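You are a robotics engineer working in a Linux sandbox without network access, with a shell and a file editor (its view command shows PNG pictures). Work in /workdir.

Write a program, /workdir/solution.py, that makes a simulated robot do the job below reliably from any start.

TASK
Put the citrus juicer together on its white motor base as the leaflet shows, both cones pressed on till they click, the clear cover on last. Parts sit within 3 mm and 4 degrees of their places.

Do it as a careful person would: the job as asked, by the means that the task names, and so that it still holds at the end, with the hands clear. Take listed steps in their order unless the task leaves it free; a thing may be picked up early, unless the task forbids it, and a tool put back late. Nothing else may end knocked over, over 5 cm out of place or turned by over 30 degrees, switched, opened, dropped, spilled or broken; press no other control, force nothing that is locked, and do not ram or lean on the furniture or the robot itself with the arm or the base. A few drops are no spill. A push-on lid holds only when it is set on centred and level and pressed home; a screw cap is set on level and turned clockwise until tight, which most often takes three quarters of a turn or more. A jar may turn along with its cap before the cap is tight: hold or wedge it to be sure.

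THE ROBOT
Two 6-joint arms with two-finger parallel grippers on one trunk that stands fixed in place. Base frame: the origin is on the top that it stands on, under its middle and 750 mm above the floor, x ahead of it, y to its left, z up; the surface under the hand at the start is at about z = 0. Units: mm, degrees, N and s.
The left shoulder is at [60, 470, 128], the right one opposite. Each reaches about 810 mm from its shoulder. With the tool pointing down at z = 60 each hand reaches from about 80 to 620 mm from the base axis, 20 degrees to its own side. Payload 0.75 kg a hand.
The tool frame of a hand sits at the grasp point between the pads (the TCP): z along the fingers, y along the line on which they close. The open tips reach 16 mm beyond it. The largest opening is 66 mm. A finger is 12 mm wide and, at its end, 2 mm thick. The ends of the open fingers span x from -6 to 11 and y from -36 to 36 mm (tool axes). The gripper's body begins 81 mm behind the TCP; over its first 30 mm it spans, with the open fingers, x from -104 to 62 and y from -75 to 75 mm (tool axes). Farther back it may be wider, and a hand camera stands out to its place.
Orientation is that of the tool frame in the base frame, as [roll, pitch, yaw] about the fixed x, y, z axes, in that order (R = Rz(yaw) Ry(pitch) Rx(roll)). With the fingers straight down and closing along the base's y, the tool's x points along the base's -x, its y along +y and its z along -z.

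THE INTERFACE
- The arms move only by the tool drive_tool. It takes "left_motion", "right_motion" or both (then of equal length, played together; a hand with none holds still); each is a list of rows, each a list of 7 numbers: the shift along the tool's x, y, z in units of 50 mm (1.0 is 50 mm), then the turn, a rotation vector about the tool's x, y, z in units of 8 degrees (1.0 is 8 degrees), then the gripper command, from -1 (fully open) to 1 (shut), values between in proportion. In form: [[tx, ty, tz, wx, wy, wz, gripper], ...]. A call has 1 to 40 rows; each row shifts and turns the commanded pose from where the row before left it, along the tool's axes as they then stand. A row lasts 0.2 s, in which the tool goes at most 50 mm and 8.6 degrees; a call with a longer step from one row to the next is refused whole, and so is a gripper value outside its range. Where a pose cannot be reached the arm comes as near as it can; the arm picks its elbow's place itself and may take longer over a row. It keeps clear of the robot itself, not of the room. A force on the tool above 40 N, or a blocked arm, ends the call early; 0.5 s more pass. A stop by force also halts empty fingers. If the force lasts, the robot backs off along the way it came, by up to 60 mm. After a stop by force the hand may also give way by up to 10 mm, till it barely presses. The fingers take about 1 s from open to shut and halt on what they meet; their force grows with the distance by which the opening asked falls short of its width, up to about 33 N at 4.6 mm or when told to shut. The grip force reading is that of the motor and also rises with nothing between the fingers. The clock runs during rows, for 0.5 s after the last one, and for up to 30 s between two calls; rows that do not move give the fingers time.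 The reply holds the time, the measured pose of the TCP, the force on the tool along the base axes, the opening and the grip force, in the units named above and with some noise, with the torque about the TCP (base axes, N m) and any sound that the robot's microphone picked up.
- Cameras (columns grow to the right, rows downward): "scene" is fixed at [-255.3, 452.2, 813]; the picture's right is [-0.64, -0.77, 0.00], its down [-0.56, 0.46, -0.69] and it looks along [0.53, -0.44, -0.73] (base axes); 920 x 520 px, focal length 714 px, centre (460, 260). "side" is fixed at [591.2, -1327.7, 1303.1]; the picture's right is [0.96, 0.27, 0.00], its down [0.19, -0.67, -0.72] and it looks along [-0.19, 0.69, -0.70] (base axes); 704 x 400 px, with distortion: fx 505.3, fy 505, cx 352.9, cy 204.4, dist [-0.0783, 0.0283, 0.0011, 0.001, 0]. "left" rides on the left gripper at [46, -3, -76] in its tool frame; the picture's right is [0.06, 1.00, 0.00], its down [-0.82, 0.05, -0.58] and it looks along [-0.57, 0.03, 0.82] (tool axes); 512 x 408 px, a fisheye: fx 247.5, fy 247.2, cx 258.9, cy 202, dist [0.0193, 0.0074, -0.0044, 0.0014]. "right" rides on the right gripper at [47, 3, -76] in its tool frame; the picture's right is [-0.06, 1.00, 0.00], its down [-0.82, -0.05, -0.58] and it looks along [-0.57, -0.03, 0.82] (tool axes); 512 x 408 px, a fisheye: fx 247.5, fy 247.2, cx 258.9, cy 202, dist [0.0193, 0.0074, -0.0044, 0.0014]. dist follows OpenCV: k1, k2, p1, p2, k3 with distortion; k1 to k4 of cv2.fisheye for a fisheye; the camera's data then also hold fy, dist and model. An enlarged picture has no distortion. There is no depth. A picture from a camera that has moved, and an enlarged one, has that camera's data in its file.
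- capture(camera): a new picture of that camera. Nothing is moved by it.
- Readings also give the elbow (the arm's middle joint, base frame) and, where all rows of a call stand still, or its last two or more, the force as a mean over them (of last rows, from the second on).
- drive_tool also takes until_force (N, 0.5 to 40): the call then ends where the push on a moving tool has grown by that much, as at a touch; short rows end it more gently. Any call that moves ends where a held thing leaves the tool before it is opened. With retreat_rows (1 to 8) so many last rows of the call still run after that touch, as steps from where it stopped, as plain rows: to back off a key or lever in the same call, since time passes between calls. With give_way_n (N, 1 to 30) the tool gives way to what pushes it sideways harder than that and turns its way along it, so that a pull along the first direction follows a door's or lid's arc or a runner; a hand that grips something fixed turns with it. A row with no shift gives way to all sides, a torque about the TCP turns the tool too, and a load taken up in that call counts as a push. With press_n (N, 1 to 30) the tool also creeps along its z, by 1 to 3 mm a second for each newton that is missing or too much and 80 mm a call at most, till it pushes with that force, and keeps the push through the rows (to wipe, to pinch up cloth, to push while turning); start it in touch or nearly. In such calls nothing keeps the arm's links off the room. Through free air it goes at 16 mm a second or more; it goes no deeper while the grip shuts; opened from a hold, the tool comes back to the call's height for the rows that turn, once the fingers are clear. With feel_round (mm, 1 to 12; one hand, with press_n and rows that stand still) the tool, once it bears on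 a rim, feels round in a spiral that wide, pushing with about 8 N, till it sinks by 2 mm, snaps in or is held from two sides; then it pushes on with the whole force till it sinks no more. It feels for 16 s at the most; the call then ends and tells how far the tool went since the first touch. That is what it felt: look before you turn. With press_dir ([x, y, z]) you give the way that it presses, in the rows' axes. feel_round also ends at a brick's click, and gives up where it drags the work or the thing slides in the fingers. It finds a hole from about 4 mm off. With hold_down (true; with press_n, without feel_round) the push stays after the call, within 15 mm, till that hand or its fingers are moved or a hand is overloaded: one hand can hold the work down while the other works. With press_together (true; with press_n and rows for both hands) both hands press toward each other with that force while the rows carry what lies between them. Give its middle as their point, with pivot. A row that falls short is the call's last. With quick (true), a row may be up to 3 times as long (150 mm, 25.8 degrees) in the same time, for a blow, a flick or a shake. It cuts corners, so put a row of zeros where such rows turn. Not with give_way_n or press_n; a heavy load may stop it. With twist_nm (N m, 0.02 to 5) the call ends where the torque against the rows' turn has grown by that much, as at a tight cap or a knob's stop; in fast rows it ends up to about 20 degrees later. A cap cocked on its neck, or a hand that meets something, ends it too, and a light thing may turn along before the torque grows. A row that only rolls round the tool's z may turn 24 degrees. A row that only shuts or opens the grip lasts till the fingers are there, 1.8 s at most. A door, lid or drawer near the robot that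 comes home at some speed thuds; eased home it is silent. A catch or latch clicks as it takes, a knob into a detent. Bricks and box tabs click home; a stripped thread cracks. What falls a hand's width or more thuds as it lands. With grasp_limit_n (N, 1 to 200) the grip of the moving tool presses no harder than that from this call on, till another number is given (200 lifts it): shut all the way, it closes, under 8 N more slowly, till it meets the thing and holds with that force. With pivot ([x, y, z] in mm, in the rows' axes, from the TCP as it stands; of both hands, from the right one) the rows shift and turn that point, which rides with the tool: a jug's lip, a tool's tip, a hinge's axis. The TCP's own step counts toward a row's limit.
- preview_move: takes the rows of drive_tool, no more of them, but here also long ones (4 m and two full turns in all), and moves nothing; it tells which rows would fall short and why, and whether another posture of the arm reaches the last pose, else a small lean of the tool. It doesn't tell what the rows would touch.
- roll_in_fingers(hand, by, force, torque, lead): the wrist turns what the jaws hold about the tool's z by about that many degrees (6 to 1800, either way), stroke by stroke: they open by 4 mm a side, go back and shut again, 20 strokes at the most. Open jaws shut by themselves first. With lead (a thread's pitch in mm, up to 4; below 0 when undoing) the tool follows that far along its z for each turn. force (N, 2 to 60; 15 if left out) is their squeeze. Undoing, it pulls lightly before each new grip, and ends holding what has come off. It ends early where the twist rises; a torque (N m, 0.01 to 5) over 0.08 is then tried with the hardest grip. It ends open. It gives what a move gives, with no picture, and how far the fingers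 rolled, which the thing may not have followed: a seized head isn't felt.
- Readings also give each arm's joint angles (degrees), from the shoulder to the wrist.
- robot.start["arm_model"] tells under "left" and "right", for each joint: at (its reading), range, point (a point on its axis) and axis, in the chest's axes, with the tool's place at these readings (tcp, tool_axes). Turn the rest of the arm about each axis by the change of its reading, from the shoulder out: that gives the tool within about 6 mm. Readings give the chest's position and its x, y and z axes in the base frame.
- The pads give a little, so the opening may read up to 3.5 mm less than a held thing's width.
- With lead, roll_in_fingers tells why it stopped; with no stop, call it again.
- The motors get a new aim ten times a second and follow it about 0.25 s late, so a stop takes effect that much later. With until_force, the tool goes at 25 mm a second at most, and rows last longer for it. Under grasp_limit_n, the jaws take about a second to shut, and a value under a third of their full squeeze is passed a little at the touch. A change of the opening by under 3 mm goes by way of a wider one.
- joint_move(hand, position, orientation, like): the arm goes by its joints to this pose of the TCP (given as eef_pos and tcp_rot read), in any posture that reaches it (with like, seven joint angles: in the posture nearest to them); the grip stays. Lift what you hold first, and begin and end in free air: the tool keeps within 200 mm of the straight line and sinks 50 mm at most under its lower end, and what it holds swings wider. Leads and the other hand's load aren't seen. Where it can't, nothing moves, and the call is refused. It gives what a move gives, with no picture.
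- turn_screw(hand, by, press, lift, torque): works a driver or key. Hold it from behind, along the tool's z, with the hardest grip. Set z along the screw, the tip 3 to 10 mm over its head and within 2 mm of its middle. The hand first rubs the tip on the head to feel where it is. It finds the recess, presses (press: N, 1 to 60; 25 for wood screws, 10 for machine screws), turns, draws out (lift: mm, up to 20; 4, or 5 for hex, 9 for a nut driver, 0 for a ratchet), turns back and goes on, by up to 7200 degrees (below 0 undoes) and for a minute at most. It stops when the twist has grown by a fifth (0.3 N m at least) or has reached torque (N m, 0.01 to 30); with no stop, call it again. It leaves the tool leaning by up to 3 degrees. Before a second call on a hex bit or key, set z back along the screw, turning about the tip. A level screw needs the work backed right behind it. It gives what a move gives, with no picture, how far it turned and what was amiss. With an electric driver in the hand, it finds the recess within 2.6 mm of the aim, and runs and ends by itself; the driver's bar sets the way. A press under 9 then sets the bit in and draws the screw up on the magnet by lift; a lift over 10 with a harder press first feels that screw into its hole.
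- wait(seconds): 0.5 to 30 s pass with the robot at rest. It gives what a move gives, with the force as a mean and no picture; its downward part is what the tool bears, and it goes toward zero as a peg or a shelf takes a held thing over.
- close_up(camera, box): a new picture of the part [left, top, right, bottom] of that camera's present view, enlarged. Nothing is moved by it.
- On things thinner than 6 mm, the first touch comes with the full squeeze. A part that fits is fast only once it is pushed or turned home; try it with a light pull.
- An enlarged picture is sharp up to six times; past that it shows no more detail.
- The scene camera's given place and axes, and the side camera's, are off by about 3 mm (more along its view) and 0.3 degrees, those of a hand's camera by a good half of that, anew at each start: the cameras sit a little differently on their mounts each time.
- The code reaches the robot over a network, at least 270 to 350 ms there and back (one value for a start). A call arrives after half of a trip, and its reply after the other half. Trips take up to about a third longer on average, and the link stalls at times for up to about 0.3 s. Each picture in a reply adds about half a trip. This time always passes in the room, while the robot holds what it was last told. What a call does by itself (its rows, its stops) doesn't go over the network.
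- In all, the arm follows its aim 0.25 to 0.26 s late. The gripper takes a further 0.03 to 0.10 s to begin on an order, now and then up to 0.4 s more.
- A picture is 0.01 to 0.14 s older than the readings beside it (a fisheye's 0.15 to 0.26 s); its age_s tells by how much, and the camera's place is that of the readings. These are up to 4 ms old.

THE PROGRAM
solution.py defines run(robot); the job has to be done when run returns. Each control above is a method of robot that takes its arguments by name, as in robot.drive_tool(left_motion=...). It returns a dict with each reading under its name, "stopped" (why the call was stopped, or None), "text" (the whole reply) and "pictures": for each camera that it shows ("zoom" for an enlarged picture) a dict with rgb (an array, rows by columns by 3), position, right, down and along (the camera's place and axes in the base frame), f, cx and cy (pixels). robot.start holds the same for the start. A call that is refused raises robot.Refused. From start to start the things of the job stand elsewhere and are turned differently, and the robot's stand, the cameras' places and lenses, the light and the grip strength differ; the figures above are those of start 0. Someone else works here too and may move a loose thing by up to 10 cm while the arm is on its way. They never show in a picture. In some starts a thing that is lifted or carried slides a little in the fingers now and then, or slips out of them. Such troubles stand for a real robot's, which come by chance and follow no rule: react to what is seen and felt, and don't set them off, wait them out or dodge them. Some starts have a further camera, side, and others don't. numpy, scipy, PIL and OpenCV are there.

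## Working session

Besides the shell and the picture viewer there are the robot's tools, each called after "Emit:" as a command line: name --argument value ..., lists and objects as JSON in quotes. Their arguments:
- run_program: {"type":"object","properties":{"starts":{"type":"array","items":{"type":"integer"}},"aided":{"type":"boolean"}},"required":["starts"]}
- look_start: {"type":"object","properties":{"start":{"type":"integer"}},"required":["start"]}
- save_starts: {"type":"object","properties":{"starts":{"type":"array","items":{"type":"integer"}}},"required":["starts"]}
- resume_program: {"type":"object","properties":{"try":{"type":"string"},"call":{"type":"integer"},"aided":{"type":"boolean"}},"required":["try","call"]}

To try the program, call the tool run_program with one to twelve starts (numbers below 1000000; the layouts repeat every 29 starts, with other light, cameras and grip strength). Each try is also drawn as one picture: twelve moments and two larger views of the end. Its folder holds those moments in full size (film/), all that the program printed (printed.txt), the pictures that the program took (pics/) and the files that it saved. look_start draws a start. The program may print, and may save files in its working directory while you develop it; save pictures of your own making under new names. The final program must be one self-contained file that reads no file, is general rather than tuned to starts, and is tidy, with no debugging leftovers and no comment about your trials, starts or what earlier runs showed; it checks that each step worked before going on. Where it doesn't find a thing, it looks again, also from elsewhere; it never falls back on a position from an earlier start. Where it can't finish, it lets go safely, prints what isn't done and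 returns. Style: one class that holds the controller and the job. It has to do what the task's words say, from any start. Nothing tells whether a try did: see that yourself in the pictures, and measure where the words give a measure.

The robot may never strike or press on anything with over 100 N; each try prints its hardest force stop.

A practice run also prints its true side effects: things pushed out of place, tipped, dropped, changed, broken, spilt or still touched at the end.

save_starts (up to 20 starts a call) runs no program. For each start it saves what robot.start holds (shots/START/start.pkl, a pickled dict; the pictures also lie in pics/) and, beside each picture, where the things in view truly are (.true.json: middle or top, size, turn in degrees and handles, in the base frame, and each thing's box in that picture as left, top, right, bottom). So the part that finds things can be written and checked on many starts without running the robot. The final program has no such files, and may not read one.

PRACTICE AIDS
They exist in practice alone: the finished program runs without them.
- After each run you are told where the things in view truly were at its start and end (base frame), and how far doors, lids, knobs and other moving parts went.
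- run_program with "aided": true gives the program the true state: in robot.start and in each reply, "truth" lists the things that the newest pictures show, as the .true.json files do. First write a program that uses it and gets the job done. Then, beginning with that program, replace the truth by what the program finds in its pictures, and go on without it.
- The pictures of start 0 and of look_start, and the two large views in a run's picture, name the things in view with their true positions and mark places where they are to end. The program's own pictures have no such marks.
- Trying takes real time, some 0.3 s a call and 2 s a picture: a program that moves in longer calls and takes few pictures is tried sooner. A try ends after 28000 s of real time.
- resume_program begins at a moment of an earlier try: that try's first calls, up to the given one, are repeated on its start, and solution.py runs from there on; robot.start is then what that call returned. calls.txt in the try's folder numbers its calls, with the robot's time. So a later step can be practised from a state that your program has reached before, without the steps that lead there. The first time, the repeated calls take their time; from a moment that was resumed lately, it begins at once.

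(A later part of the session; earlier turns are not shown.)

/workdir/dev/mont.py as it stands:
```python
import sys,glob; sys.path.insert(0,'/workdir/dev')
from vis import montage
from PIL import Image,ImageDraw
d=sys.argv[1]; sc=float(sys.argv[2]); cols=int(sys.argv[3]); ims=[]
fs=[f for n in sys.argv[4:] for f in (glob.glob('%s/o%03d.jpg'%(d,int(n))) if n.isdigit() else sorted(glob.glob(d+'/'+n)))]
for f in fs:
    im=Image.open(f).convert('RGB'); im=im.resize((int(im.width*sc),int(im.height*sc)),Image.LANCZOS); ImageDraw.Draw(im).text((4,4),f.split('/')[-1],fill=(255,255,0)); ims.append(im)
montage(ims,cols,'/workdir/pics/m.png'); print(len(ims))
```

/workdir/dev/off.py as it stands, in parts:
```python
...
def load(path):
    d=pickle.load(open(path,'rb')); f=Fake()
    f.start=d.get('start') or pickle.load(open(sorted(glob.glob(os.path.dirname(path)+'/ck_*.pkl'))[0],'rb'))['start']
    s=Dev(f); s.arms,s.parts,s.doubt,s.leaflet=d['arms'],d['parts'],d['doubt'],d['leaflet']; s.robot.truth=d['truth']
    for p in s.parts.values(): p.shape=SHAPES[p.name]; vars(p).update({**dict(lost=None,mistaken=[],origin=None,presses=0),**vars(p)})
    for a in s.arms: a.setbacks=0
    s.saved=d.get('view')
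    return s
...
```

View /workdir/pics/m.png

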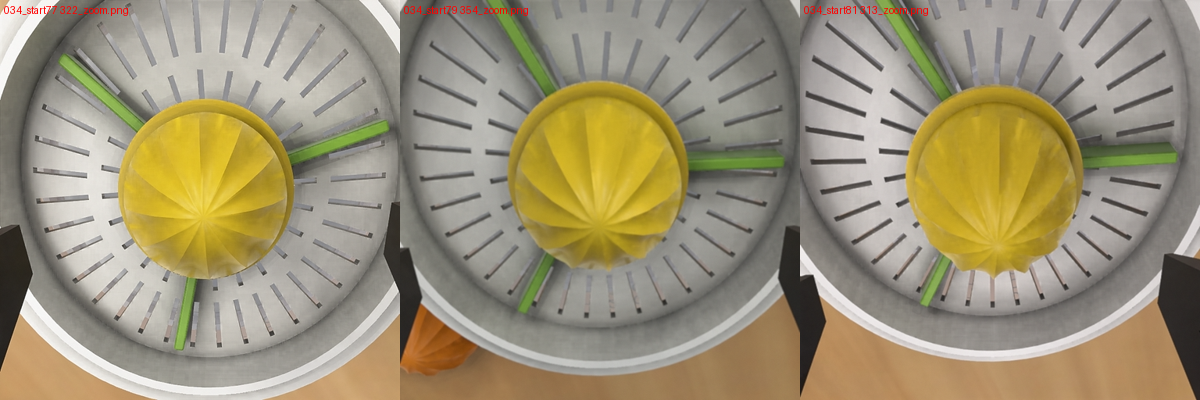

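Emit:
run_program --starts '[83,84,85,86,87,88,89,90,91,92,93,94]'

```text
start 83: the program ran to its end; ended at 1082 s after 541 calls; force stops 1, the hardest at 40 N; side effects: none; picture: runs/035_start83/film.png
truly, at the start (base frame, mm): juicer motor base middle [252.0, -12.0, 29.0], turned -96.0 degrees; drive spindle middle [382.0, -77.0, 48.0], turned 69.0 degrees; juicer jug middle [278.0, 163.0, 30.0], turned -166.0 degrees; pulp strainer middle [251.0, -219.0, 11.0], turned -103.0 degrees; pulp sweep middle [296.0, 333.0, 8.0], turned -94.0 degrees; juicer cover middle [230.0, -419.0, 40.0], turned 159.0 degrees; small juicing cone middle [376.0, -280.0, 17.0], turned -71.0 degrees; large juicing cone middle [411.0, 88.0, 24.0], turned 103.0 degrees; mill spring middle [268.0, 420.0, 8.0], turned 90.0 degrees; pepper mill knob middle [348.0, 440.0, 9.0], turned 90.0 degrees; spinach cannelloni middle [212.0, -672.0, 22.0], turned -91.0 degrees; pepper mill foot middle [263.0, 493.0, 10.0], turned 90.0 degrees; spinach cannelloni middle [212.0, -734.0, 22.0], turned -88.0 degrees; pepper grinder ring middle [363.0, 515.0, 7.0], turned 90.0 degrees; pepper mill body middle [283.0, 580.0, 44.0], turned 90.0 degrees
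truly, at the end (base frame, mm): juicer motor base middle [252.0, -12.0, 29.0], turned -96.0 degrees; drive spindle middle [252.0, -12.0, 86.0], turned 82.0 degrees; juicer jug middle [268.0, -15.0, 82.0], turned 172.0 degrees; pulp strainer middle [251.0, -13.0, 111.0], turned -88.0 degrees; pulp sweep middle [242.0, -21.0, 112.0], turned -136.0 degrees; juicer cover middle [251.0, -11.0, 156.0], turned 85.0 degrees; small juicing cone middle [252.0, -12.0, 139.0], turned -45.0 degrees; large juicing cone middle [252.0, -12.0, 149.0], turned 71.0 degrees; pepper mill knob middle [348.0, 440.0, 9.0], turned 90.0 degrees; mill spring middle [268.0, 420.0, 8.0], turned 90.0 degrees; pepper mill body middle [283.0, 580.0, 44.0], turned 90.0 degrees; pepper mill foot middle [263.0, 493.0, 10.0], turned 90.0 degrees; pepper grinder ring middle [363.0, 515.0, 7.0], turned 90.0 degrees; pepper mill head middle [383.0, 603.0, 17.0], turned -90.0 degrees; spinach cannelloni middle [212.0, -672.0, 22.0], turned -91.0 degrees; pepper grinder shaft middle [398.0, 695.0, 69.0], turned -90.0 degrees
Setback with the small cone: the small cone is no longer where it stood.
Setback with the small cone: the small cone is no longer where it stood.
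Setback with the small cone: the small cone is no longer where it stood.
Setback with the small cone: the small cone is no longer where it stood.
Setback with the small cone: the right arm was stopped (stopped in row 5 (right hand): the force on the tool passed its limit at 40 N (the readings are from after the stop); the commanded pose is now the measured one).

start 84: the program ran to its end; ended at 778 s after 410 calls; force stops 0; side effects: none; picture: runs/035_start84/film.png
truly, at the start (base frame, mm): juicer motor base middle [206.0, -37.0, 29.0], turned -85.0 degrees; drive spindle middle [310.0, -132.0, 48.0], turned 112.0 degrees; juicer jug middle [298.0, 126.0, 30.0], turned 175.0 degrees; pulp strainer middle [174.0, -229.0, 11.0], turned 86.0 degrees; pulp sweep middle [338.0, 268.0, 8.0], turned 96.0 degrees; juicer cover middle [251.0, -418.0, 40.0], turned -170.0 degrees; small juicing cone middle [304.0, -232.0, 17.0], turned 92.0 degrees; large juicing cone middle [332.0, 20.0, 24.0], turned 98.0 degrees; leaflet middle [511.0, -85.0, 133.0], turned -94.0 degrees; mill spring middle [218.0, 370.0, 8.0], turned 90.0 degrees; pepper mill knob middle [298.0, 390.0, 9.0], turned 90.0 degrees; pepper mill foot middle [213.0, 443.0, 10.0], turned 90.0 degrees; pepper grinder ring middle [313.0, 465.0, 7.0], turned 90.0 degrees; pepper mill body middle [233.0, 530.0, 44.0], turned 90.0 degrees; pepper mill head middle [333.0, 553.0, 17.0], turned -90.0 degrees
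truly, at the end (base frame, mm): juicer motor base middle [206.0, -37.0, 29.0], turned -85.0 degrees; drive spindle middle [206.0, -37.0, 86.0], turned 130.0 degrees; juicer jug middle [221.0, -41.0, 82.0], turned 165.0 degrees; pulp strainer middle [206.0, -37.0, 111.0], turned 89.0 degrees; pulp sweep middle [215.0, -28.0, 112.0], turned 44.0 degrees; juicer cover middle [206.0, -38.0, 156.0], turned 150.0 degrees; small juicing cone middle [206.0, -37.0, 139.0], turned 123.0 degrees; large juicing cone middle [206.0, -37.0, 149.0], turned 132.0 degrees; pepper mill body middle [233.0, 530.0, 44.0], turned 90.0 degrees; pepper grinder ring middle [313.0, 465.0, 7.0], turned 90.0 degrees; pepper mill knob middle [298.0, 390.0, 9.0], turned 90.0 degrees; pepper mill foot middle [213.0, 443.0, 10.0], turned 90.0 degrees; pepper mill head middle [333.0, 553.0, 17.0], turned -90.0 degrees; mill spring middle [218.0, 370.0, 8.0], turned 90.0 degrees; pepper grinder shaft middle [348.0, 645.0, 69.0], turned -90.0 degrees; salt grinder shaft middle [348.0, 705.0, 69.0], turned -90.0 degrees
Setback with the sweep: the sweep is no longer where it stood.

start 85: the program ran to its end; ended at 802 s after 426 calls; force stops 0; side effects: none; picture: runs/035_start85/film.png
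truly, at the start (base frame, mm): juicer motor base middle [247.0, 71.0, 29.0], turned -90.0 degrees; drive spindle middle [359.0, 78.0, 48.0], turned 82.0 degrees; juicer jug middle [56.0, 192.0, 30.0], turned 29.0 degrees; pulp strainer middle [134.0, -102.0, 11.0], turned 92.0 degrees; pulp sweep middle [446.0, 385.0, 8.0], turned -2.0 degrees; juicer cover middle [137.0, -302.0, 40.0], turned -6.0 degrees; small juicing cone middle [373.0, -29.0, 17.0], turned 66.0 degrees; large juicing cone middle [277.0, -158.0, 24.0], turned 143.0 degrees; pepper mill knob middle [298.0, 490.0, 9.0], turned 90.0 degrees; pepper grinder ring middle [313.0, 565.0, 7.0], turned 90.0 degrees; mill spring middle [218.0, 470.0, 8.0], turned 90.0 degrees; pepper mill body middle [233.0, 630.0, 44.0], turned 90.0 degrees; pepper mill foot middle [213.0, 543.0, 10.0], turned 90.0 degrees; pepper mill head middle [333.0, 653.0, 17.0], turned -90.0 degrees; spinach cannelloni middle [162.0, -622.0, 22.0], turned -91.0 degrees; pepper grinder shaft middle [348.0, 745.0, 69.0], turned -90.0 degrees
truly, at the end (base frame, mm): juicer motor base middle [247.0, 71.0, 29.0], turned -90.0 degrees; drive spindle middle [247.0, 71.0, 86.0], turned 74.0 degrees; juicer jug middle [256.0, 84.0, 82.0], turned -128.0 degrees; pulp strainer middle [246.0, 71.0, 111.0], turned 118.0 degrees; pulp sweep middle [253.0, 61.0, 112.0], turned -60.0 degrees; juicer cover middle [246.0, 71.0, 156.0], turned -126.0 degrees; small juicing cone middle [247.0, 71.0, 139.0], turned 69.0 degrees; large juicing cone middle [247.0, 71.0, 149.0], turned 151.0 degrees; pepper mill knob middle [298.0, 490.0, 9.0], turned 90.0 degrees; mill spring middle [218.0, 470.0, 8.0], turned 90.0 degrees; pepper grinder ring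 middle [313.0, 565.0, 7.0], turned 90.0 degrees; pepper mill foot middle [213.0, 543.0, 10.0], turned 90.0 degrees; pepper mill body middle [233.0, 630.0, 44.0], turned 90.0 degrees; pepper mill head middle [333.0, 653.0, 17.0], turned -90.0 degrees; spinach cannelloni middle [162.0, -622.0, 22.0], turned -91.0 degrees; spinach cannelloni middle [162.0, -684.0, 22.0], turned -88.0 degrees
Setback with the sweep: the sweep is no longer where it stood.

start 86: the program ran to its end; ended at 876 s after 472 calls; force stops 0; side effects: none; picture: runs/035_start86/film.png
truly, at the start (base frame, mm): juicer motor base middle [222.0, -77.0, 29.0], turned -79.0 degrees; drive spindle middle [385.0, 0.0, 48.0], turned 83.0 degrees; juicer jug middle [151.0, 147.0, 30.0], turned -145.0 degrees; pulp strainer middle [51.0, -150.0, 11.0], turned -176.0 degrees; pulp sweep middle [464.0, 236.0, 8.0], turned -75.0 degrees; juicer cover middle [310.0, -455.0, 40.0], turned 61.0 degrees; small juicing cone middle [321.0, -316.0, 17.0], turned 166.0 degrees; large juicing cone middle [362.0, -120.0, 24.0], turned -150.0 degrees; leaflet middle [556.0, -126.0, 133.0], turned -96.0 degrees; pepper mill knob middle [298.0, 390.0, 9.0], turned 90.0 degrees; mill spring middle [218.0, 370.0, 8.0], turned 90.0 degrees; pepper grinder ring middle [313.0, 465.0, 7.0], turned 90.0 degrees; pepper mill foot middle [213.0, 443.0, 10.0], turned 90.0 degrees
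truly, at the end (base frame, mm): juicer motor base middle [222.0, -77.0, 29.0], turned -79.0 degrees; drive spindle middle [221.0, -77.0, 86.0], turned 99.0 degrees; juicer jug middle [234.0, -67.0, 82.0], turned -140.0 degrees; pulp strainer middle [222.0, -77.0, 111.0], turned 136.0 degrees; pulp sweep middle [224.0, -89.0, 112.0], turned -75.0 degrees; juicer cover middle [222.0, -78.0, 156.0], turned -138.0 degrees; small juicing cone middle [221.0, -77.0, 139.0], turned -156.0 degrees; large juicing cone middle [221.0, -77.0, 149.0], turned -108.0 degrees; pepper mill body middle [233.0, 530.0, 44.0], turned 90.0 degrees; pepper grinder ring middle [313.0, 465.0, 7.0], turned 90.0 degrees; pepper mill knob middle [298.0, 390.0, 9.0], turned 90.0 degrees; pepper mill head middle [333.0, 553.0, 17.0], turned -90.0 degrees; pepper mill foot middle [213.0, 443.0, 10.0], turned 90.0 degrees; mill spring middle [218.0, 370.0, 8.0], turned 90.0 degrees; pepper grinder shaft middle [348.0, 645.0, 69.0], turned -90.0 degrees; salt grinder shaft middle [348.0, 705.0, 69.0], turned -90.0 degrees
Setback with the strainer: the right arm was stopped (stopped in row 24 (right hand): the held thing left the tool; the commanded pose is now the measured one).
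Setback with the cover: the cover is no longer where it stood.

start 87: the program ran to its end; ended at 838 s after 452 calls; force stops 0; side effects: none; picture: runs/035_start87/film.png
truly, at the start (base frame, mm): juicer motor base middle [212.0, -51.0, 29.0], turned -91.0 degrees; drive spindle middle [356.0, -89.0, 48.0], turned 125.0 degrees; juicer jug middle [172.0, 145.0, 30.0], turned 172.0 degrees; pulp strainer middle [152.0, -261.0, 11.0], turned 89.0 degrees; pulp sweep middle [441.0, 241.0, 8.0], turned -65.0 degrees; juicer cover middle [413.0, -415.0, 40.0], turned 104.0 degrees; small juicing cone middle [285.0, -167.0, 17.0], turned -94.0 degrees; large juicing cone middle [342.0, 26.0, 24.0], turned 93.0 degrees; leaflet middle [512.0, -50.0, 133.0], turned -92.0 degrees; pepper mill knob middle [298.0, 390.0, 9.0], turned 90.0 degrees; mill spring middle [218.0, 370.0, 8.0], turned 90.0 degrees; pepper mill foot middle [213.0, 443.0, 10.0], turned 90.0 degrees; pepper grinder ring middle [313.0, 465.0, 7.0], turned 90.0 degrees; pepper mill body middle [233.0, 530.0, 44.0], turned 90.0 degrees
truly, at the end (base frame, mm): juicer motor base middle [212.0, -51.0, 29.0], turned -91.0 degrees; drive spindle middle [212.0, -52.0, 86.0], turned 150.0 degrees; juicer jug middle [228.0, -54.0, 82.0], turned 175.0 degrees; pulp strainer middle [212.0, -53.0, 111.0], turned 137.0 degrees; pulp sweep middle [215.0, -63.0, 112.0], turned -74.0 degrees; juicer cover middle [212.0, -53.0, 156.0], turned 166.0 degrees; small juicing cone middle [212.0, -52.0, 139.0], turned 0.0 degrees; large juicing cone middle [212.0, -52.0, 149.0], turned 115.0 degrees; pepper mill body middle [233.0, 530.0, 44.0], turned 90.0 degrees; pepper grinder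 ring middle [313.0, 465.0, 7.0], turned 90.0 degrees; pepper mill knob middle [298.0, 390.0, 9.0], turned 90.0 degrees; pepper mill head middle [333.0, 553.0, 17.0], turned -90.0 degrees; pepper mill foot middle [213.0, 443.0, 10.0], turned 90.0 degrees; mill spring middle [218.0, 370.0, 8.0], turned 90.0 degrees; pepper grinder shaft middle [348.0, 645.0, 69.0], turned -90.0 degrees; salt grinder shaft middle [348.0, 705.0, 69.0], turned -90.0 degrees
Setback with the strainer: the strainer is no longer where it stood.

start 88: the program ran to its end; ended at 800 s after 445 calls; force stops 0; side effects: none; picture: runs/035_start88/film.png
truly, at the start (base frame, mm): juicer motor base middle [203.0, 18.0, 29.0], turned -89.0 degrees; drive spindle middle [340.0, -72.0, 48.0], turned 58.0 degrees; juicer jug middle [223.0, 202.0, 30.0], turned -177.0 degrees; pulp strainer middle [80.0, -179.0, 11.0], turned -18.0 degrees; pulp sweep middle [385.0, 269.0, 8.0], turned -107.0 degrees; juicer cover middle [311.0, -363.0, 40.0], turned -24.0 degrees; small juicing cone middle [320.0, -217.0, 17.0], turned -63.0 degrees; large juicing cone middle [506.0, 241.0, 24.0], turned -161.0 degrees; leaflet middle [538.0, -86.0, 133.0], turned -86.0 degrees; pepper mill knob middle [298.0, 440.0, 9.0], turned 90.0 degrees; mill spring middle [218.0, 420.0, 8.0], turned 90.0 degrees; pepper grinder ring middle [313.0, 515.0, 7.0], turned 90.0 degrees; pepper mill foot middle [213.0, 493.0, 10.0], turned 90.0 degrees; pepper mill body middle [233.0, 580.0, 44.0], turned 90.0 degrees; pepper mill head middle [333.0, 603.0, 17.0], turned -90.0 degrees
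truly, at the end (base frame, mm): juicer motor base middle [203.0, 18.0, 29.0], turned -89.0 degrees; drive spindle middle [203.0, 18.0, 86.0], turned 72.0 degrees; juicer jug middle [218.0, 17.0, 82.0], turned 173.0 degrees; pulp strainer middle [203.0, 19.0, 111.0], turned -38.0 degrees; pulp sweep middle [191.0, 22.0, 112.0], turned 167.0 degrees; juicer cover middle [203.0, 20.0, 156.0], turned -26.0 degrees; small juicing cone middle [203.0, 18.0, 139.0], turned -26.0 degrees; large juicing cone middle [203.0, 18.0, 149.0], turned 153.0 degrees; pepper mill knob middle [298.0, 440.0, 9.0], turned 90.0 degrees; pepper mill body middle [233.0, 580.0, 44.0], turned 90.0 degrees; pepper grinder ring middle [313.0, 515.0, 7.0], turned 90.0 degrees; mill spring middle [218.0, 420.0, 8.0], turned 90.0 degrees; pepper mill foot middle [213.0, 493.0, 10.0], turned 90.0 degrees; pepper mill head middle [333.0, 603.0, 17.0], turned -90.0 degrees; pepper grinder shaft middle [348.0, 695.0, 69.0], turned -90.0 degrees; spinach cannelloni middle [162.0, -672.0, 22.0], turned -91.0 degrees

start 89: the program ran to its end; ended at 766 s after 418 calls; force stops 0; side effects: none; picture: runs/035_start89/film.png
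truly, at the start (base frame, mm): juicer motor base middle [204.0, -54.0, 29.0], turned 173.0 degrees; drive spindle middle [327.0, -154.0, 48.0], turned 83.0 degrees; juicer jug middle [220.0, 125.0, 30.0], turned -175.0 degrees; pulp strainer middle [165.0, -251.0, 11.0], turned 90.0 degrees; pulp sweep middle [269.0, 274.0, 8.0], turned 52.0 degrees; juicer cover middle [346.0, -428.0, 40.0], turned 177.0 degrees; small juicing cone middle [289.0, -230.0, 17.0], turned 42.0 degrees; large juicing cone middle [355.0, 67.0, 24.0], turned 92.0 degrees; leaflet middle [550.0, 37.0, 133.0], turned -105.0 degrees; pepper mill knob middle [298.0, 390.0, 9.0], turned 90.0 degrees; mill spring middle [218.0, 370.0, 8.0], turned 90.0 degrees; pepper mill foot middle [213.0, 443.0, 10.0], turned 90.0 degrees; pepper grinder ring middle [313.0, 465.0, 7.0], turned 90.0 degrees; pepper mill body middle [233.0, 530.0, 44.0], turned 90.0 degrees
truly, at the end (base frame, mm): juicer motor base middle [204.0, -54.0, 29.0], turned 173.0 degrees; drive spindle middle [204.0, -54.0, 86.0], turned 104.0 degrees; juicer jug middle [219.0, -56.0, 82.0], turned 173.0 degrees; pulp strainer middle [204.0, -54.0, 111.0], turned 90.0 degrees; pulp sweep middle [213.0, -46.0, 112.0], turned 44.0 degrees; juicer cover middle [204.0, -55.0, 156.0], turned -118.0 degrees; small juicing cone middle [204.0, -54.0, 139.0], turned 72.0 degrees; large juicing cone middle [204.0, -54.0, 149.0], turned 70.0 degrees; pepper mill body middle [233.0, 530.0, 44.0], turned 90.0 degrees; pepper grinder ring middle [313.0, 465.0, 7.0], turned 90.0 degrees; pepper mill knob middle [298.0, 390.0, 9.0], turned 90.0 degrees; pepper mill foot middle [213.0, 443.0, 10.0], turned 90.0 degrees; pepper mill head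 middle [333.0, 553.0, 17.0], turned -90.0 degrees; mill spring middle [218.0, 370.0, 8.0], turned 90.0 degrees; pepper grinder shaft middle [348.0, 645.0, 69.0], turned -90.0 degrees; salt grinder shaft middle [348.0, 705.0, 69.0], turned -90.0 degrees

start 90: the program ran to its end; ended at 695 s after 384 calls; force stops 0; side effects: none; picture: runs/035_start90/film.png
truly, at the start (base frame, mm): juicer motor base middle [225.0, -37.0, 29.0], turned -87.0 degrees; drive spindle middle [357.0, 2.0, 48.0], turned 71.0 degrees; juicer jug middle [170.0, 129.0, 30.0], turned -176.0 degrees; pulp strainer middle [203.0, -246.0, 11.0], turned -37.0 degrees; pulp sweep middle [140.0, 310.0, 8.0], turned 26.0 degrees; juicer cover middle [396.0, -478.0, 40.0], turned -177.0 degrees; small juicing cone middle [353.0, -177.0, 17.0], turned 71.0 degrees; large juicing cone middle [368.0, 100.0, 24.0], turned -33.0 degrees; pepper mill knob middle [298.0, 390.0, 9.0], turned 90.0 degrees; mill spring middle [218.0, 370.0, 8.0], turned 90.0 degrees; pepper grinder ring middle [313.0, 465.0, 7.0], turned 90.0 degrees; leaflet middle [552.0, 49.0, 133.0], turned -93.0 degrees; pepper mill foot middle [213.0, 443.0, 10.0], turned 90.0 degrees; pepper mill body middle [233.0, 530.0, 44.0], turned 90.0 degrees; pepper mill head middle [333.0, 553.0, 17.0], turned -90.0 degrees; pepper grinder shaft middle [348.0, 645.0, 69.0], turned -90.0 degrees
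truly, at the end (base frame, mm): juicer motor base middle [225.0, -37.0, 29.0], turned -87.0 degrees; drive spindle middle [225.0, -36.0, 86.0], turned 84.0 degrees; juicer jug middle [242.0, -39.0, 82.0], turned 171.0 degrees; pulp strainer middle [226.0, -37.0, 111.0], turned -24.0 degrees; pulp sweep middle [215.0, -31.0, 112.0], turned 150.0 degrees; juicer cover middle [226.0, -37.0, 156.0], turned -102.0 degrees; small juicing cone middle [225.0, -36.0, 139.0], turned 103.0 degrees; large juicing cone middle [225.0, -36.0, 149.0], turned -54.0 degrees; pepper mill body middle [233.0, 530.0, 44.0], turned 90.0 degrees; pepper grinder ring middle [313.0, 465.0, 7.0], turned 90.0 degrees; pepper mill knob middle [298.0, 390.0, 9.0], turned 90.0 degrees; pepper mill head middle [333.0, 553.0, 17.0], turned -90.0 degrees; pepper mill foot middle [213.0, 443.0, 10.0], turned 90.0 degrees; mill spring middle [218.0, 370.0, 8.0], turned 90.0 degrees; pepper grinder shaft middle [348.0, 645.0, 69.0], turned -90.0 degrees; leaflet middle [516.0, 675.0, 133.0], turned -90.0 degrees

start 91: the program ran to its end; ended at 746 s after 398 calls; force stops 0; side effects: none; picture: runs/035_start91/film.png
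truly, at the start (base frame, mm): juicer motor base middle [173.0, 21.0, 29.0], turned 16.0 degrees; drive spindle middle [296.0, 6.0, 48.0], turned 106.0 degrees; juicer jug middle [146.0, 225.0, 30.0], turned -12.0 degrees; pulp strainer middle [219.0, -167.0, 11.0], turned 89.0 degrees; pulp sweep middle [338.0, 289.0, 8.0], turned 50.0 degrees; juicer cover middle [233.0, -363.0, 40.0], turned -133.0 degrees; small juicing cone middle [352.0, -140.0, 17.0], turned -10.0 degrees; large juicing cone middle [316.0, 84.0, 24.0], turned 38.0 degrees; leaflet middle [541.0, -20.0, 133.0], turned -95.0 degrees; pepper mill knob middle [298.0, 440.0, 9.0], turned 90.0 degrees; mill spring middle [218.0, 420.0, 8.0], turned 90.0 degrees; pepper grinder ring middle [313.0, 515.0, 7.0], turned 90.0 degrees; pepper mill foot middle [213.0, 493.0, 10.0], turned 90.0 degrees; pepper mill body middle [233.0, 580.0, 44.0], turned 90.0 degrees; pepper mill head middle [333.0, 603.0, 17.0], turned -90.0 degrees
truly, at the end (base frame, mm): juicer motor base middle [173.0, 20.0, 29.0], turned 16.0 degrees; drive spindle middle [172.0, 20.0, 86.0], turned 88.0 degrees; juicer jug middle [159.0, 28.0, 82.0], turned -31.0 degrees; pulp strainer middle [172.0, 19.0, 111.0], turned 97.0 degrees; pulp sweep middle [181.0, 28.0, 112.0], turned 44.0 degrees; juicer cover middle [171.0, 19.0, 156.0], turned 151.0 degrees; small juicing cone middle [172.0, 20.0, 139.0], turned 8.0 degrees; large juicing cone middle [172.0, 20.0, 149.0], turned -28.0 degrees; pepper mill knob middle [298.0, 440.0, 9.0], turned 90.0 degrees; pepper grinder ring middle [313.0, 515.0, 7.0], turned 90.0 degrees; pepper mill body middle [233.0, 580.0, 44.0], turned 90.0 degrees; mill spring middle [218.0, 420.0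, 8.0], turned 90.0 degrees; pepper mill foot middle [213.0, 493.0, 10.0], turned 90.0 degrees; pepper mill head middle [333.0, 603.0, 17.0], turned -90.0 degrees; pepper grinder shaft middle [348.0, 695.0, 69.0], turned -90.0 degrees; spinach cannelloni middle [162.0, -672.0, 22.0], turned -91.0 degrees
Setback with the jug: the jug is no longer where it stood.

start 92: the program ran to its end; ended at 706 s after 392 calls; force stops 0; side effects: none; picture: runs/035_start92/film.png
truly, at the start (base frame, mm): juicer motor base middle [199.0, -58.0, 29.0], turned -88.0 degrees; drive spindle middle [305.0, -62.0, 48.0], turned 78.0 degrees; juicer jug middle [240.0, 108.0, 30.0], turned 175.0 degrees; pulp strainer middle [232.0, -216.0, 11.0], turned 88.0 degrees; pulp sweep middle [146.0, 277.0, 8.0], turned 106.0 degrees; juicer cover middle [335.0, -416.0, 40.0], turned 110.0 degrees; small juicing cone middle [367.0, -64.0, 17.0], turned -71.0 degrees; large juicing cone middle [366.0, 21.0, 24.0], turned 76.0 degrees; leaflet middle [553.0, 10.0, 133.0], turned -101.0 degrees; pepper mill knob middle [298.0, 390.0, 9.0], turned 90.0 degrees; mill spring middle [218.0, 370.0, 8.0], turned 90.0 degrees; pepper grinder ring middle [313.0, 465.0, 7.0], turned 90.0 degrees; pepper mill foot middle [213.0, 443.0, 10.0], turned 90.0 degrees; pepper mill body middle [233.0, 530.0, 44.0], turned 90.0 degrees; pepper mill head middle [333.0, 553.0, 17.0], turned -90.0 degrees
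truly, at the end (base frame, mm): juicer motor base middle [199.0, -58.0, 29.0], turned -88.0 degrees; drive spindle middle [198.0, -58.0, 86.0], turned 79.0 degrees; juicer jug middle [212.0, -50.0, 82.0], turned -148.0 degrees; pulp strainer middle [199.0, -58.0, 111.0], turned 96.0 degrees; pulp sweep middle [187.0, -55.0, 112.0], turned 167.0 degrees; juicer cover middle [199.0, -58.0, 156.0], turned 171.0 degrees; small juicing cone middle [198.0, -58.0, 139.0], turned -41.0 degrees; large juicing cone middle [198.0, -58.0, 149.0], turned 102.0 degrees; pepper mill body middle [233.0, 530.0, 44.0], turned 90.0 degrees; pepper grinder ring middle [313.0, 465.0, 7.0], turned 90.0 degrees; pepper mill knob middle [298.0, 390.0, 9.0], turned 90.0 degrees; pepper mill foot middle [213.0, 443.0, 10.0], turned 90.0 degrees; pepper mill head middle [333.0, 553.0, 17.0], turned -90.0 degrees; mill spring middle [218.0, 370.0, 8.0], turned 90.0 degrees; pepper grinder shaft middle [348.0, 645.0, 69.0], turned -90.0 degrees; salt grinder shaft middle [348.0, 705.0, 69.0], turned -90.0 degrees

start 93: the program ran to its end; ended at 895 s after 486 calls; force stops 0; side effects: none; picture: runs/035_start93/film.png
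truly, at the start (base frame, mm): juicer motor base middle [238.0, -56.0, 29.0], turned -90.0 degrees; drive spindle middle [384.0, 10.0, 48.0], turned 115.0 degrees; juicer jug middle [178.0, 142.0, 30.0], turned -67.0 degrees; pulp strainer middle [173.0, -237.0, 11.0], turned 114.0 degrees; pulp sweep middle [331.0, 268.0, 8.0], turned -173.0 degrees; juicer cover middle [309.0, -437.0, 40.0], turned 19.0 degrees; small juicing cone middle [366.0, -180.0, 17.0], turned 8.0 degrees; large juicing cone middle [333.0, 135.0, 24.0], turned 103.0 degrees; pepper mill knob middle [298.0, 390.0, 9.0], turned 90.0 degrees; mill spring middle [218.0, 370.0, 8.0], turned 90.0 degrees; pepper grinder ring middle [313.0, 465.0, 7.0], turned 90.0 degrees; leaflet middle [563.0, -33.0, 133.0], turned -100.0 degrees; pepper mill foot middle [213.0, 443.0, 10.0], turned 90.0 degrees; pepper mill body middle [233.0, 530.0, 44.0], turned 90.0 degrees; pepper mill head middle [333.0, 553.0, 17.0], turned -90.0 degrees
truly, at the end (base frame, mm): juicer motor base middle [239.0, -55.0, 29.0], turned -89.0 degrees; drive spindle middle [239.0, -55.0, 86.0], turned 114.0 degrees; juicer jug middle [240.0, -39.0, 82.0], turned -95.0 degrees; pulp strainer middle [239.0, -56.0, 111.0], turned 109.0 degrees; pulp sweep middle [227.0, -56.0, 112.0], turned -177.0 degrees; juicer cover middle [238.0, -55.0, 156.0], turned 75.0 degrees; large juicing cone middle [239.0, -55.0, 149.0], turned 63.0 degrees; pepper mill body middle [233.0, 530.0, 44.0], turned 90.0 degrees; pepper grinder ring middle [313.0, 465.0, 7.0], turned 90.0 degrees; pepper mill knob middle [298.0, 390.0, 9.0], turned 90.0 degrees; pepper mill foot middle [213.0, 443.0, 10.0], turned 90.0 degrees; pepper mill head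 middle [333.0, 553.0, 17.0], turned -90.0 degrees; mill spring middle [218.0, 370.0, 8.0], turned 90.0 degrees; pepper grinder shaft middle [348.0, 645.0, 69.0], turned -90.0 degrees; salt grinder shaft middle [348.0, 705.0, 69.0], turned -90.0 degrees; shaft holder middle [348.0, 675.0, 6.0], turned -90.0 degrees
Setback with the jug: the jug is no longer where it stood.
Setback with the strainer: the strainer is not seen in the fingers.
Setback with the strainer: the strainer is not seen in the fingers.

start 94: the program ran to its end; ended at 799 s after 401 calls; force stops 0; side effects: none; picture: runs/035_start94/film.png
truly, at the start (base frame, mm): juicer motor base middle [215.0, -59.0, 29.0], turned -93.0 degrees; drive spindle middle [373.0, -124.0, 48.0], turned 85.0 degrees; juicer jug middle [232.0, 117.0, 30.0], turned 163.0 degrees; pulp strainer middle [104.0, -301.0, 11.0], turned 138.0 degrees; pulp sweep middle [245.0, 284.0, 8.0], turned -19.0 degrees; juicer cover middle [437.0, -402.0, 40.0], turned -147.0 degrees; small juicing cone middle [332.0, -211.0, 17.0], turned 37.0 degrees; large juicing cone middle [356.0, 28.0, 24.0], turned 89.0 degrees; leaflet middle [532.0, -21.0, 133.0], turned -85.0 degrees; pepper mill knob middle [298.0, 390.0, 9.0], turned 90.0 degrees; mill spring middle [218.0, 370.0, 8.0], turned 90.0 degrees; pepper mill foot middle [213.0, 443.0, 10.0], turned 90.0 degrees; pepper grinder ring middle [313.0, 465.0, 7.0], turned 90.0 degrees; pepper mill body middle [233.0, 530.0, 44.0], turned 90.0 degrees; pepper mill head middle [333.0, 553.0, 17.0], turned -90.0 degrees
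truly, at the end (base frame, mm): juicer motor base middle [216.0, -59.0, 29.0], turned -93.0 degrees; drive spindle middle [215.0, -59.0, 86.0], turned 101.0 degrees; juicer jug middle [229.0, -67.0, 82.0], turned 148.0 degrees; pulp strainer middle [216.0, -58.0, 111.0], turned 90.0 degrees; pulp sweep middle [224.0, -51.0, 112.0], turned 44.0 degrees; juicer cover middle [217.0, -60.0, 156.0], turned -90.0 degrees; small juicing cone middle [215.0, -59.0, 139.0], turned 88.0 degrees; large juicing cone middle [215.0, -59.0, 149.0], turned 69.0 degrees; pepper mill body middle [233.0, 530.0, 44.0], turned 90.0 degrees; pepper grinder ring middle [313.0, 465.0, 7.0], turned 90.0 degrees; pepper mill knob middle [298.0, 390.0, 9.0], turned 90.0 degrees; pepper mill foot middle [213.0, 443.0, 10.0], turned 90.0 degrees; mill spring middle [218.0, 370.0, 8.0], turned 90.0 degrees; pepper mill head middle [333.0, 553.0, 17.0], turned -90.0 degrees; mill caddy middle [239.0, 675.0, 9.0], turned -90.0 degrees; leaflet middle [517.0, 675.0, 133.0], turned -90.0 degrees
Setback with the jug: the jug is no longer where it stood.
```

```bash
cd /workdir; ls runs/035_start83/pics | grep png | awk -F_ '$1>270' | tr '\n' ' '; echo; ls runs/035_start93/pics | grep png | awk -F_ '$1>160 && $1<330' | tr '\n' ' '
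```

```text
285_left.png 291_left.png 293_zoom.png 297_right.png 301_zoom.png 306_left.png 309_left.png 312_left.png 317_right.png 320_right.png 323_right.png 328_right.png 331_zoom.png 335_left.png 338_left.png 341_left.png 346_right.png 349_right.png 352_right.png 357_right.png 360_zoom.png 364_left.png 367_left.png 370_left.png 375_right.png 378_right.png 381_right.png 385_right.png 388_zoom.png 393_left.png 396_left.png 399_left.png 403_right.png 406_right.png 414_left.png 417_left.png 420_left.png 424_right.png 427_right.png 430_right.png 435_right.png 438_zoom.png 445_right.png 449_zoom.png 452_zoom.png 454_right.png 473_zoom.png 478_right.png 480_zoom.png 485_left.png 488_zoom.png 501_left.png 507_left.png 510_left.png 513_left.png 535_left.png 539_left.png 541_zoom.png 547_right.png 550_right.png 556_right.png 563_right.png 566_right.png 568_right.png 582_right.png 587_right.png 589_right.png 592_zoom.png 
171_left.png 174_left.png 177_left.png 205_left.png 210_left.png 212_left.png 217_right.png 220_zoom.png 227_right.png 231_right.png 234_right.png 238_right.png 256_right.png 260_zoom.png 266_right.png 271_right.png 275_right.png 277_right.png 304_right.png 309_right.png 312_zoom.png 316_left.png 319_zoom.png 325_left.png 
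```

View /workdir/runs/035_start83/film.png

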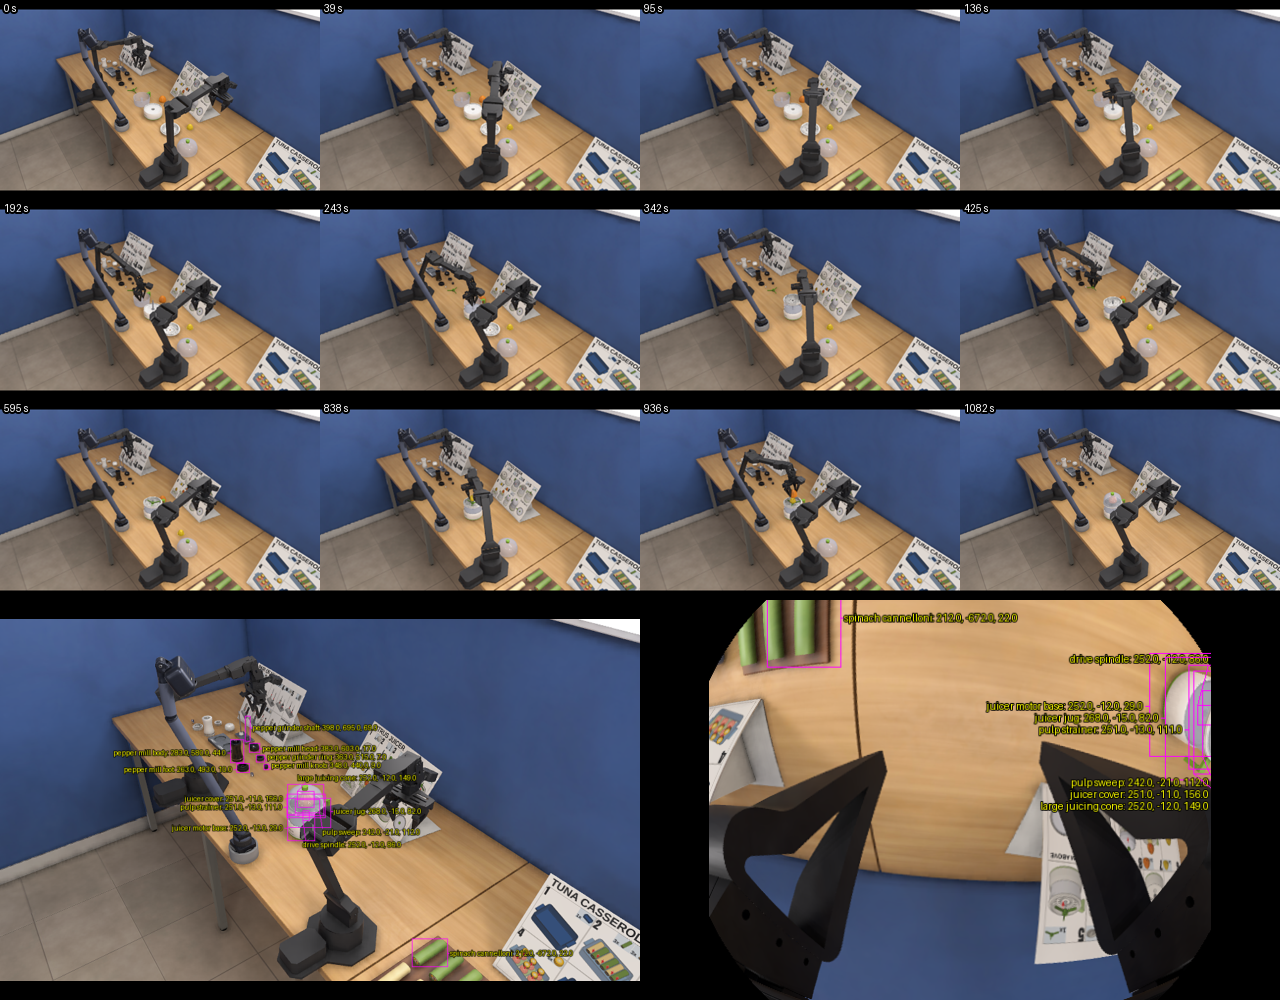

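```bash
cd /workdir; python3 dev/mont.py runs/035_start83/pics 0.62 4 297_right.png 301_zoom.png 331_zoom.png 388_zoom.png 435_right.png 438_zoom.png 445_right.png 449_zoom.png
```

```text
8
```

View /workdir/pics/m.png

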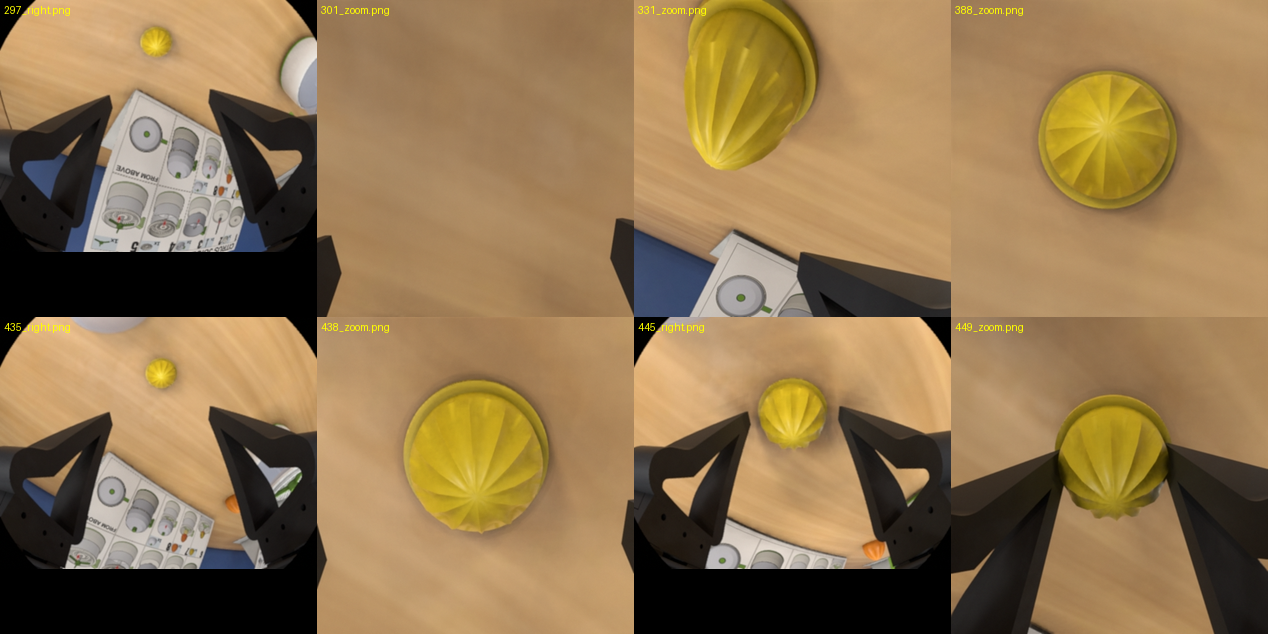

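```bash
cd /workdir; cat dev/t_lost.py; cat dev/t_cand.py; sed -n 360,385p runs/035_start83/calls.txt | tr '\n' ';'; for n in 375 378 381 403 406 424 427 430; do cut -c1-150 runs/035_start83/pics/${n}_right.json; echo; done; python3 dev/mont.py runs/035_start83/pics 0.62 4 378_right.png 381_right.png 385_right.png 403_right.png 406_right.png 414_left.png 420_left.png 430_right.png
```

```text
import sys; sys.path.insert(0,'/workdir/dev')
from off import *
run,name,first=sys.argv[1],sys.argv[2],int(sys.argv[3]); lost=np.array(eval(sys.argv[4]),float) if len(sys.argv)>4 else None
fs=[f for f in sorted(glob.glob(run+'/v*.pkl')) if int(f[-7:-4])>=first][:6]
s=load(fs[-1]); s.verbose=0; s.overlay=lambda *a:None; s.surveys=2
for p in s.parts.values():
    p.mistaken=getattr(p,'mistaken',[]); p.lost=getattr(p,'lost',None)
part=s.parts[name]; part.pose=None
if lost is not None: part.lost=lost
vs=[revive(s,f) for f in fs]
for v in vs: s.review(v); s.blank(v,apply(s.leaflet,LEAFLET))
print({k:s.robot.truth[name][k] for k in('centre','tilt','yaw')},part.lost)
t=time.time()
for a,p,v in s.candidates(part,vs): print('%.2f'%a,p[:3,3],'centre',apply(p,UP*part.shape.height/2),'axis',p[:3,2].round(2),v.n,'against %.2f'%s.unlikeliness(part,p[:3,3]))
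print(time.time()-t)
s.verbose=1; s.identify(part,vs)
if part.pose is not None:
    print(apply(part.pose,UP*part.shape.height/2))
    try: s.plan(part)
    except Exception as e: print(e)
import os; os.environ['OMP_NUM_THREADS']=os.environ['OPENBLAS_NUM_THREADS']='1'
import sys,glob; sys.path.insert(0,'/workdir/dev')
from off import *
from multiprocessing import Pool
cv2.setNumThreads(1)
def one(run):
    s,views=first_survey(run); s.note=lambda *a:None; out=[]; orig=s.candidates
    def spy(*a):
        s.c=list(orig(*a)); return s.c
    s.candidates=spy
    for names in (('cover','jug','strainer','base'),('large cone','small cone','spindle','sweep')):
        for n in names:
            p=s.parts[n]; t=truepose(s.robot.truth[n])
            s.identify(p,views)
            c=[(q,norm((pose-t)[:2,3])) for q,pose,_ in s.c]
            e=-1 if p.pose is None else norm((p.pose-t)[:2,3])
            out.append('%s %2d/%2d%s'%(n[:2],100*max([q for q,d in c if d<50]+[0]),100*max([q for q,d in c if d>=50]+[0]),'' if 0<=e<35 else ' !!%d'%e))
        for v in views: s.correct(v)
        if s.leaflet is None: s.find_leaflet(views)
        for v in views if s.leaflet is not None else (): s.blank(v,apply(s.leaflet,LEAFLET))
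    return run[-11:]+' '+' '.join(out)+('' if s.leaflet is not None else ' NO LEAFLET')
with Pool(2) as P:
    for r in P.imap(one,[r for r in RUNS if len(sys.argv)<2 or any(a in r for a in sys.argv[1:])]): print(r,flush=True)
360 732.7 s wait;361 733.2 s capture;362 735.3 s drive_tool;363 736.6 s joint_move;364 738.3 s drive_tool;365 743.7 s drive_tool;366 747.9 s drive_tool;367 749.3 s wait;368 749.7 s capture;369 752.3 s drive_tool;370 753.7 s wait;371 754.1 s capture;372 756.7 s drive_tool;373 758.1 s wait;374 758.5 s capture;375 762.6 s drive_tool;376 766.7 s drive_tool;377 768.1 s wait;378 768.6 s capture;379 771.2 s drive_tool;380 772.6 s wait;381 773.0 s capture;382 775.6 s drive_tool;383 777.1 s wait;384 777.5 s capture;385 781.5 s drive_tool;{"position": [181.0, -226.8, 392.3], "right": [0.0903, 0.9928, -0.0795], "down": [0.9094, -0.0496, 0.413], "along": [0.4061, -0.1097, -0.9072], "f": 2

{"position": [237.1, -255.4, 383.4], "right": [0.0979, 0.9943, -0.0426], "down": [0.7096, -0.0397, 0.7035], "along": [0.6977, -0.0991, -0.7095], "f": 

{"position": [254.3, -223.0, 361.6], "right": [0.0858, 0.9964, -0.0009], "down": [0.3894, -0.0328, 0.9205], "along": [0.9171, -0.0793, -0.3908], "f": 

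{"position": [319.3, -273.5, 286.2], "right": [-0.347, 0.9314, -0.1101], "down": [0.9257, 0.3213, -0.1994], "along": [-0.1504, -0.1711, -0.9737], "f":

{"position": [352.9, -280.2, 164.6], "right": [-0.6507, 0.7593, -0.004], "down": [0.6315, 0.5381, -0.5582], "along": [-0.4218, -0.3658, -0.8296], "f":

{"position": [178.6, -230.6, 394.7], "right": [0.0877, 0.9931, -0.079], "down": [0.9072, -0.0468, 0.4183], "along": [0.4117, -0.1082, -0.9049], "f": 2

{"position": [235.6, -251.5, 383.2], "right": [0.0958, 0.9945, -0.0416], "down": [0.7113, -0.0391, 0.7018], "along": [0.6963, -0.0968, -0.7111], "f": 

{"position": [253.3, -221.6, 357.0], "right": [0.0877, 0.9962, -0.0015], "down": [0.3946, -0.0335, 0.9183], "along": [0.9146, -0.0811, -0.396], "f": 2

8
```

View /workdir/pics/m.png

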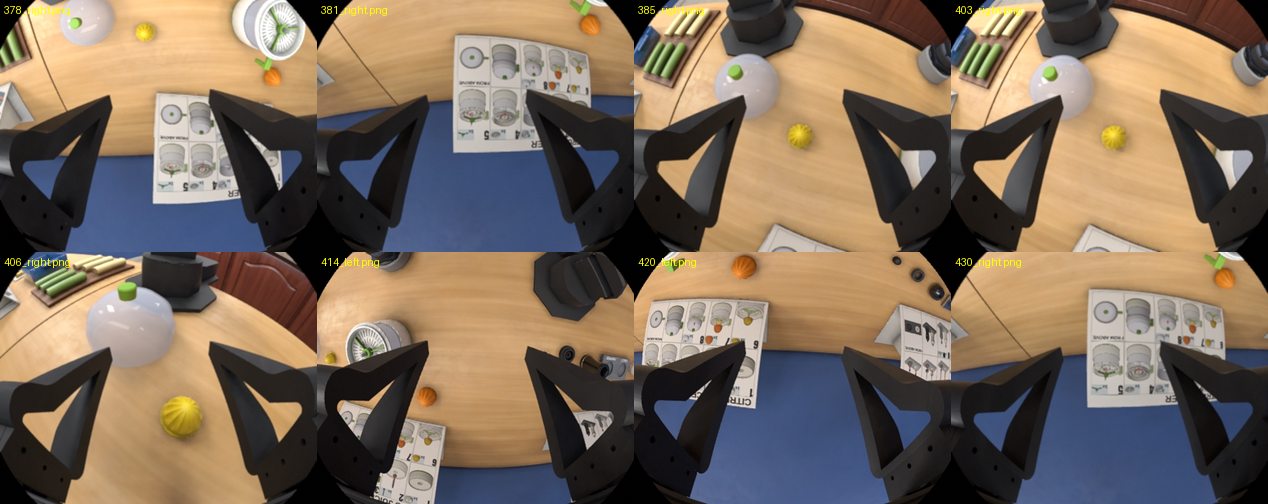

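```bash
cd /workdir; python3 - <<'E'
import glob,json,os
d='runs/035_start83'
C=[l.split() for l in open(d+'/calls.txt') if l[0].isdigit()]
P=[f for f in sorted(glob.glob(d+'/pics/*.png')) if not os.path.basename(f).startswith('000')]
print(len(P),sum(c[3] in('capture','close_up') for c in C))
k=0; out=[]
for c in C:
    tag=''
    if c[3] in('capture','close_up'):
        j=json.load(open(P[k][:-4]+'.json')); tag=os.path.basename(P[k])[:-4]+str([round(x) for x in j['position']]); k+=1
    if 318<=int(c[0])<=370 and c[3]!='wait': out.append(f'{c[0]} {c[1]} {c[3][:5]} {tag}')
print('\n'.join(out))
E
```

```text
111 111
318 646.3 drive 
319 650.6 drive 
321 652.4 captu 364_left[179, 216, 391]
322 655.1 drive 
324 656.9 captu 367_left[236, 238, 382]
325 659.5 drive 
327 661.3 captu 370_left[250, 205, 358]
328 665.4 drive 
329 669.6 drive 
331 671.5 captu 375_right[181, -227, 392]
332 674.1 drive 
334 675.9 captu 378_right[237, -255, 383]
335 678.4 drive 
337 680.3 captu 381_right[254, -223, 362]
338 684.4 drive 
339 699.5 drive 
341 701.3 captu 385_right[321, -276, 285]
342 703.1 drive 
344 705.0 close 388_zoom[321, -276, 285]
345 706.6 drive 
346 710.9 drive 
348 712.8 captu 393_left[177, 214, 390]
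349 715.5 drive 
351 717.3 captu 396_left[238, 236, 383]
352 720.0 drive 
354 721.9 captu 399_left[253, 204, 357]
355 725.9 drive 
356 727.1 drive 
358 728.9 captu 403_right[319, -274, 286]
359 731.2 drive 
361 733.2 captu 406_right[353, -280, 165]
362 735.3 drive 
363 736.6 joint 
364 738.3 drive 
365 743.7 drive 
366 747.9 drive 
368 749.7 captu 414_left[180, 210, 386]
369 752.3 drive 
```

```bash
cd /workdir; cat > solution.py <<'E'
import numpy as np
def run(robot):
    print(robot.start['arm_model']['right']['range'])
    def go(rows):
        r=robot.drive_tool(right_motion=rows)
        print(repr(r['stopped']),r['clock'],r['right_eef_pos'],r['right_tcp_rot'],r['right_joint angles'],[l for l in r['text'].split('\n') if l and not l.startswith(('left','right_','chest','clock','truth'))])
    go([[0,0,0,0,-.8,0,-1]]*14)
    go([[0,0,0,0,-.8,0,-1]]*3+[[0,0,0,0,.8,0,-1]]*3)
    go([[0,0,0,0,.8,0,-1]]*3)
    go([[0,0,0,0,0,1,-1]]*35)
    go([[0,0,0,0,0,-1,-1]]*5)
E
```

```text
(no output)
```

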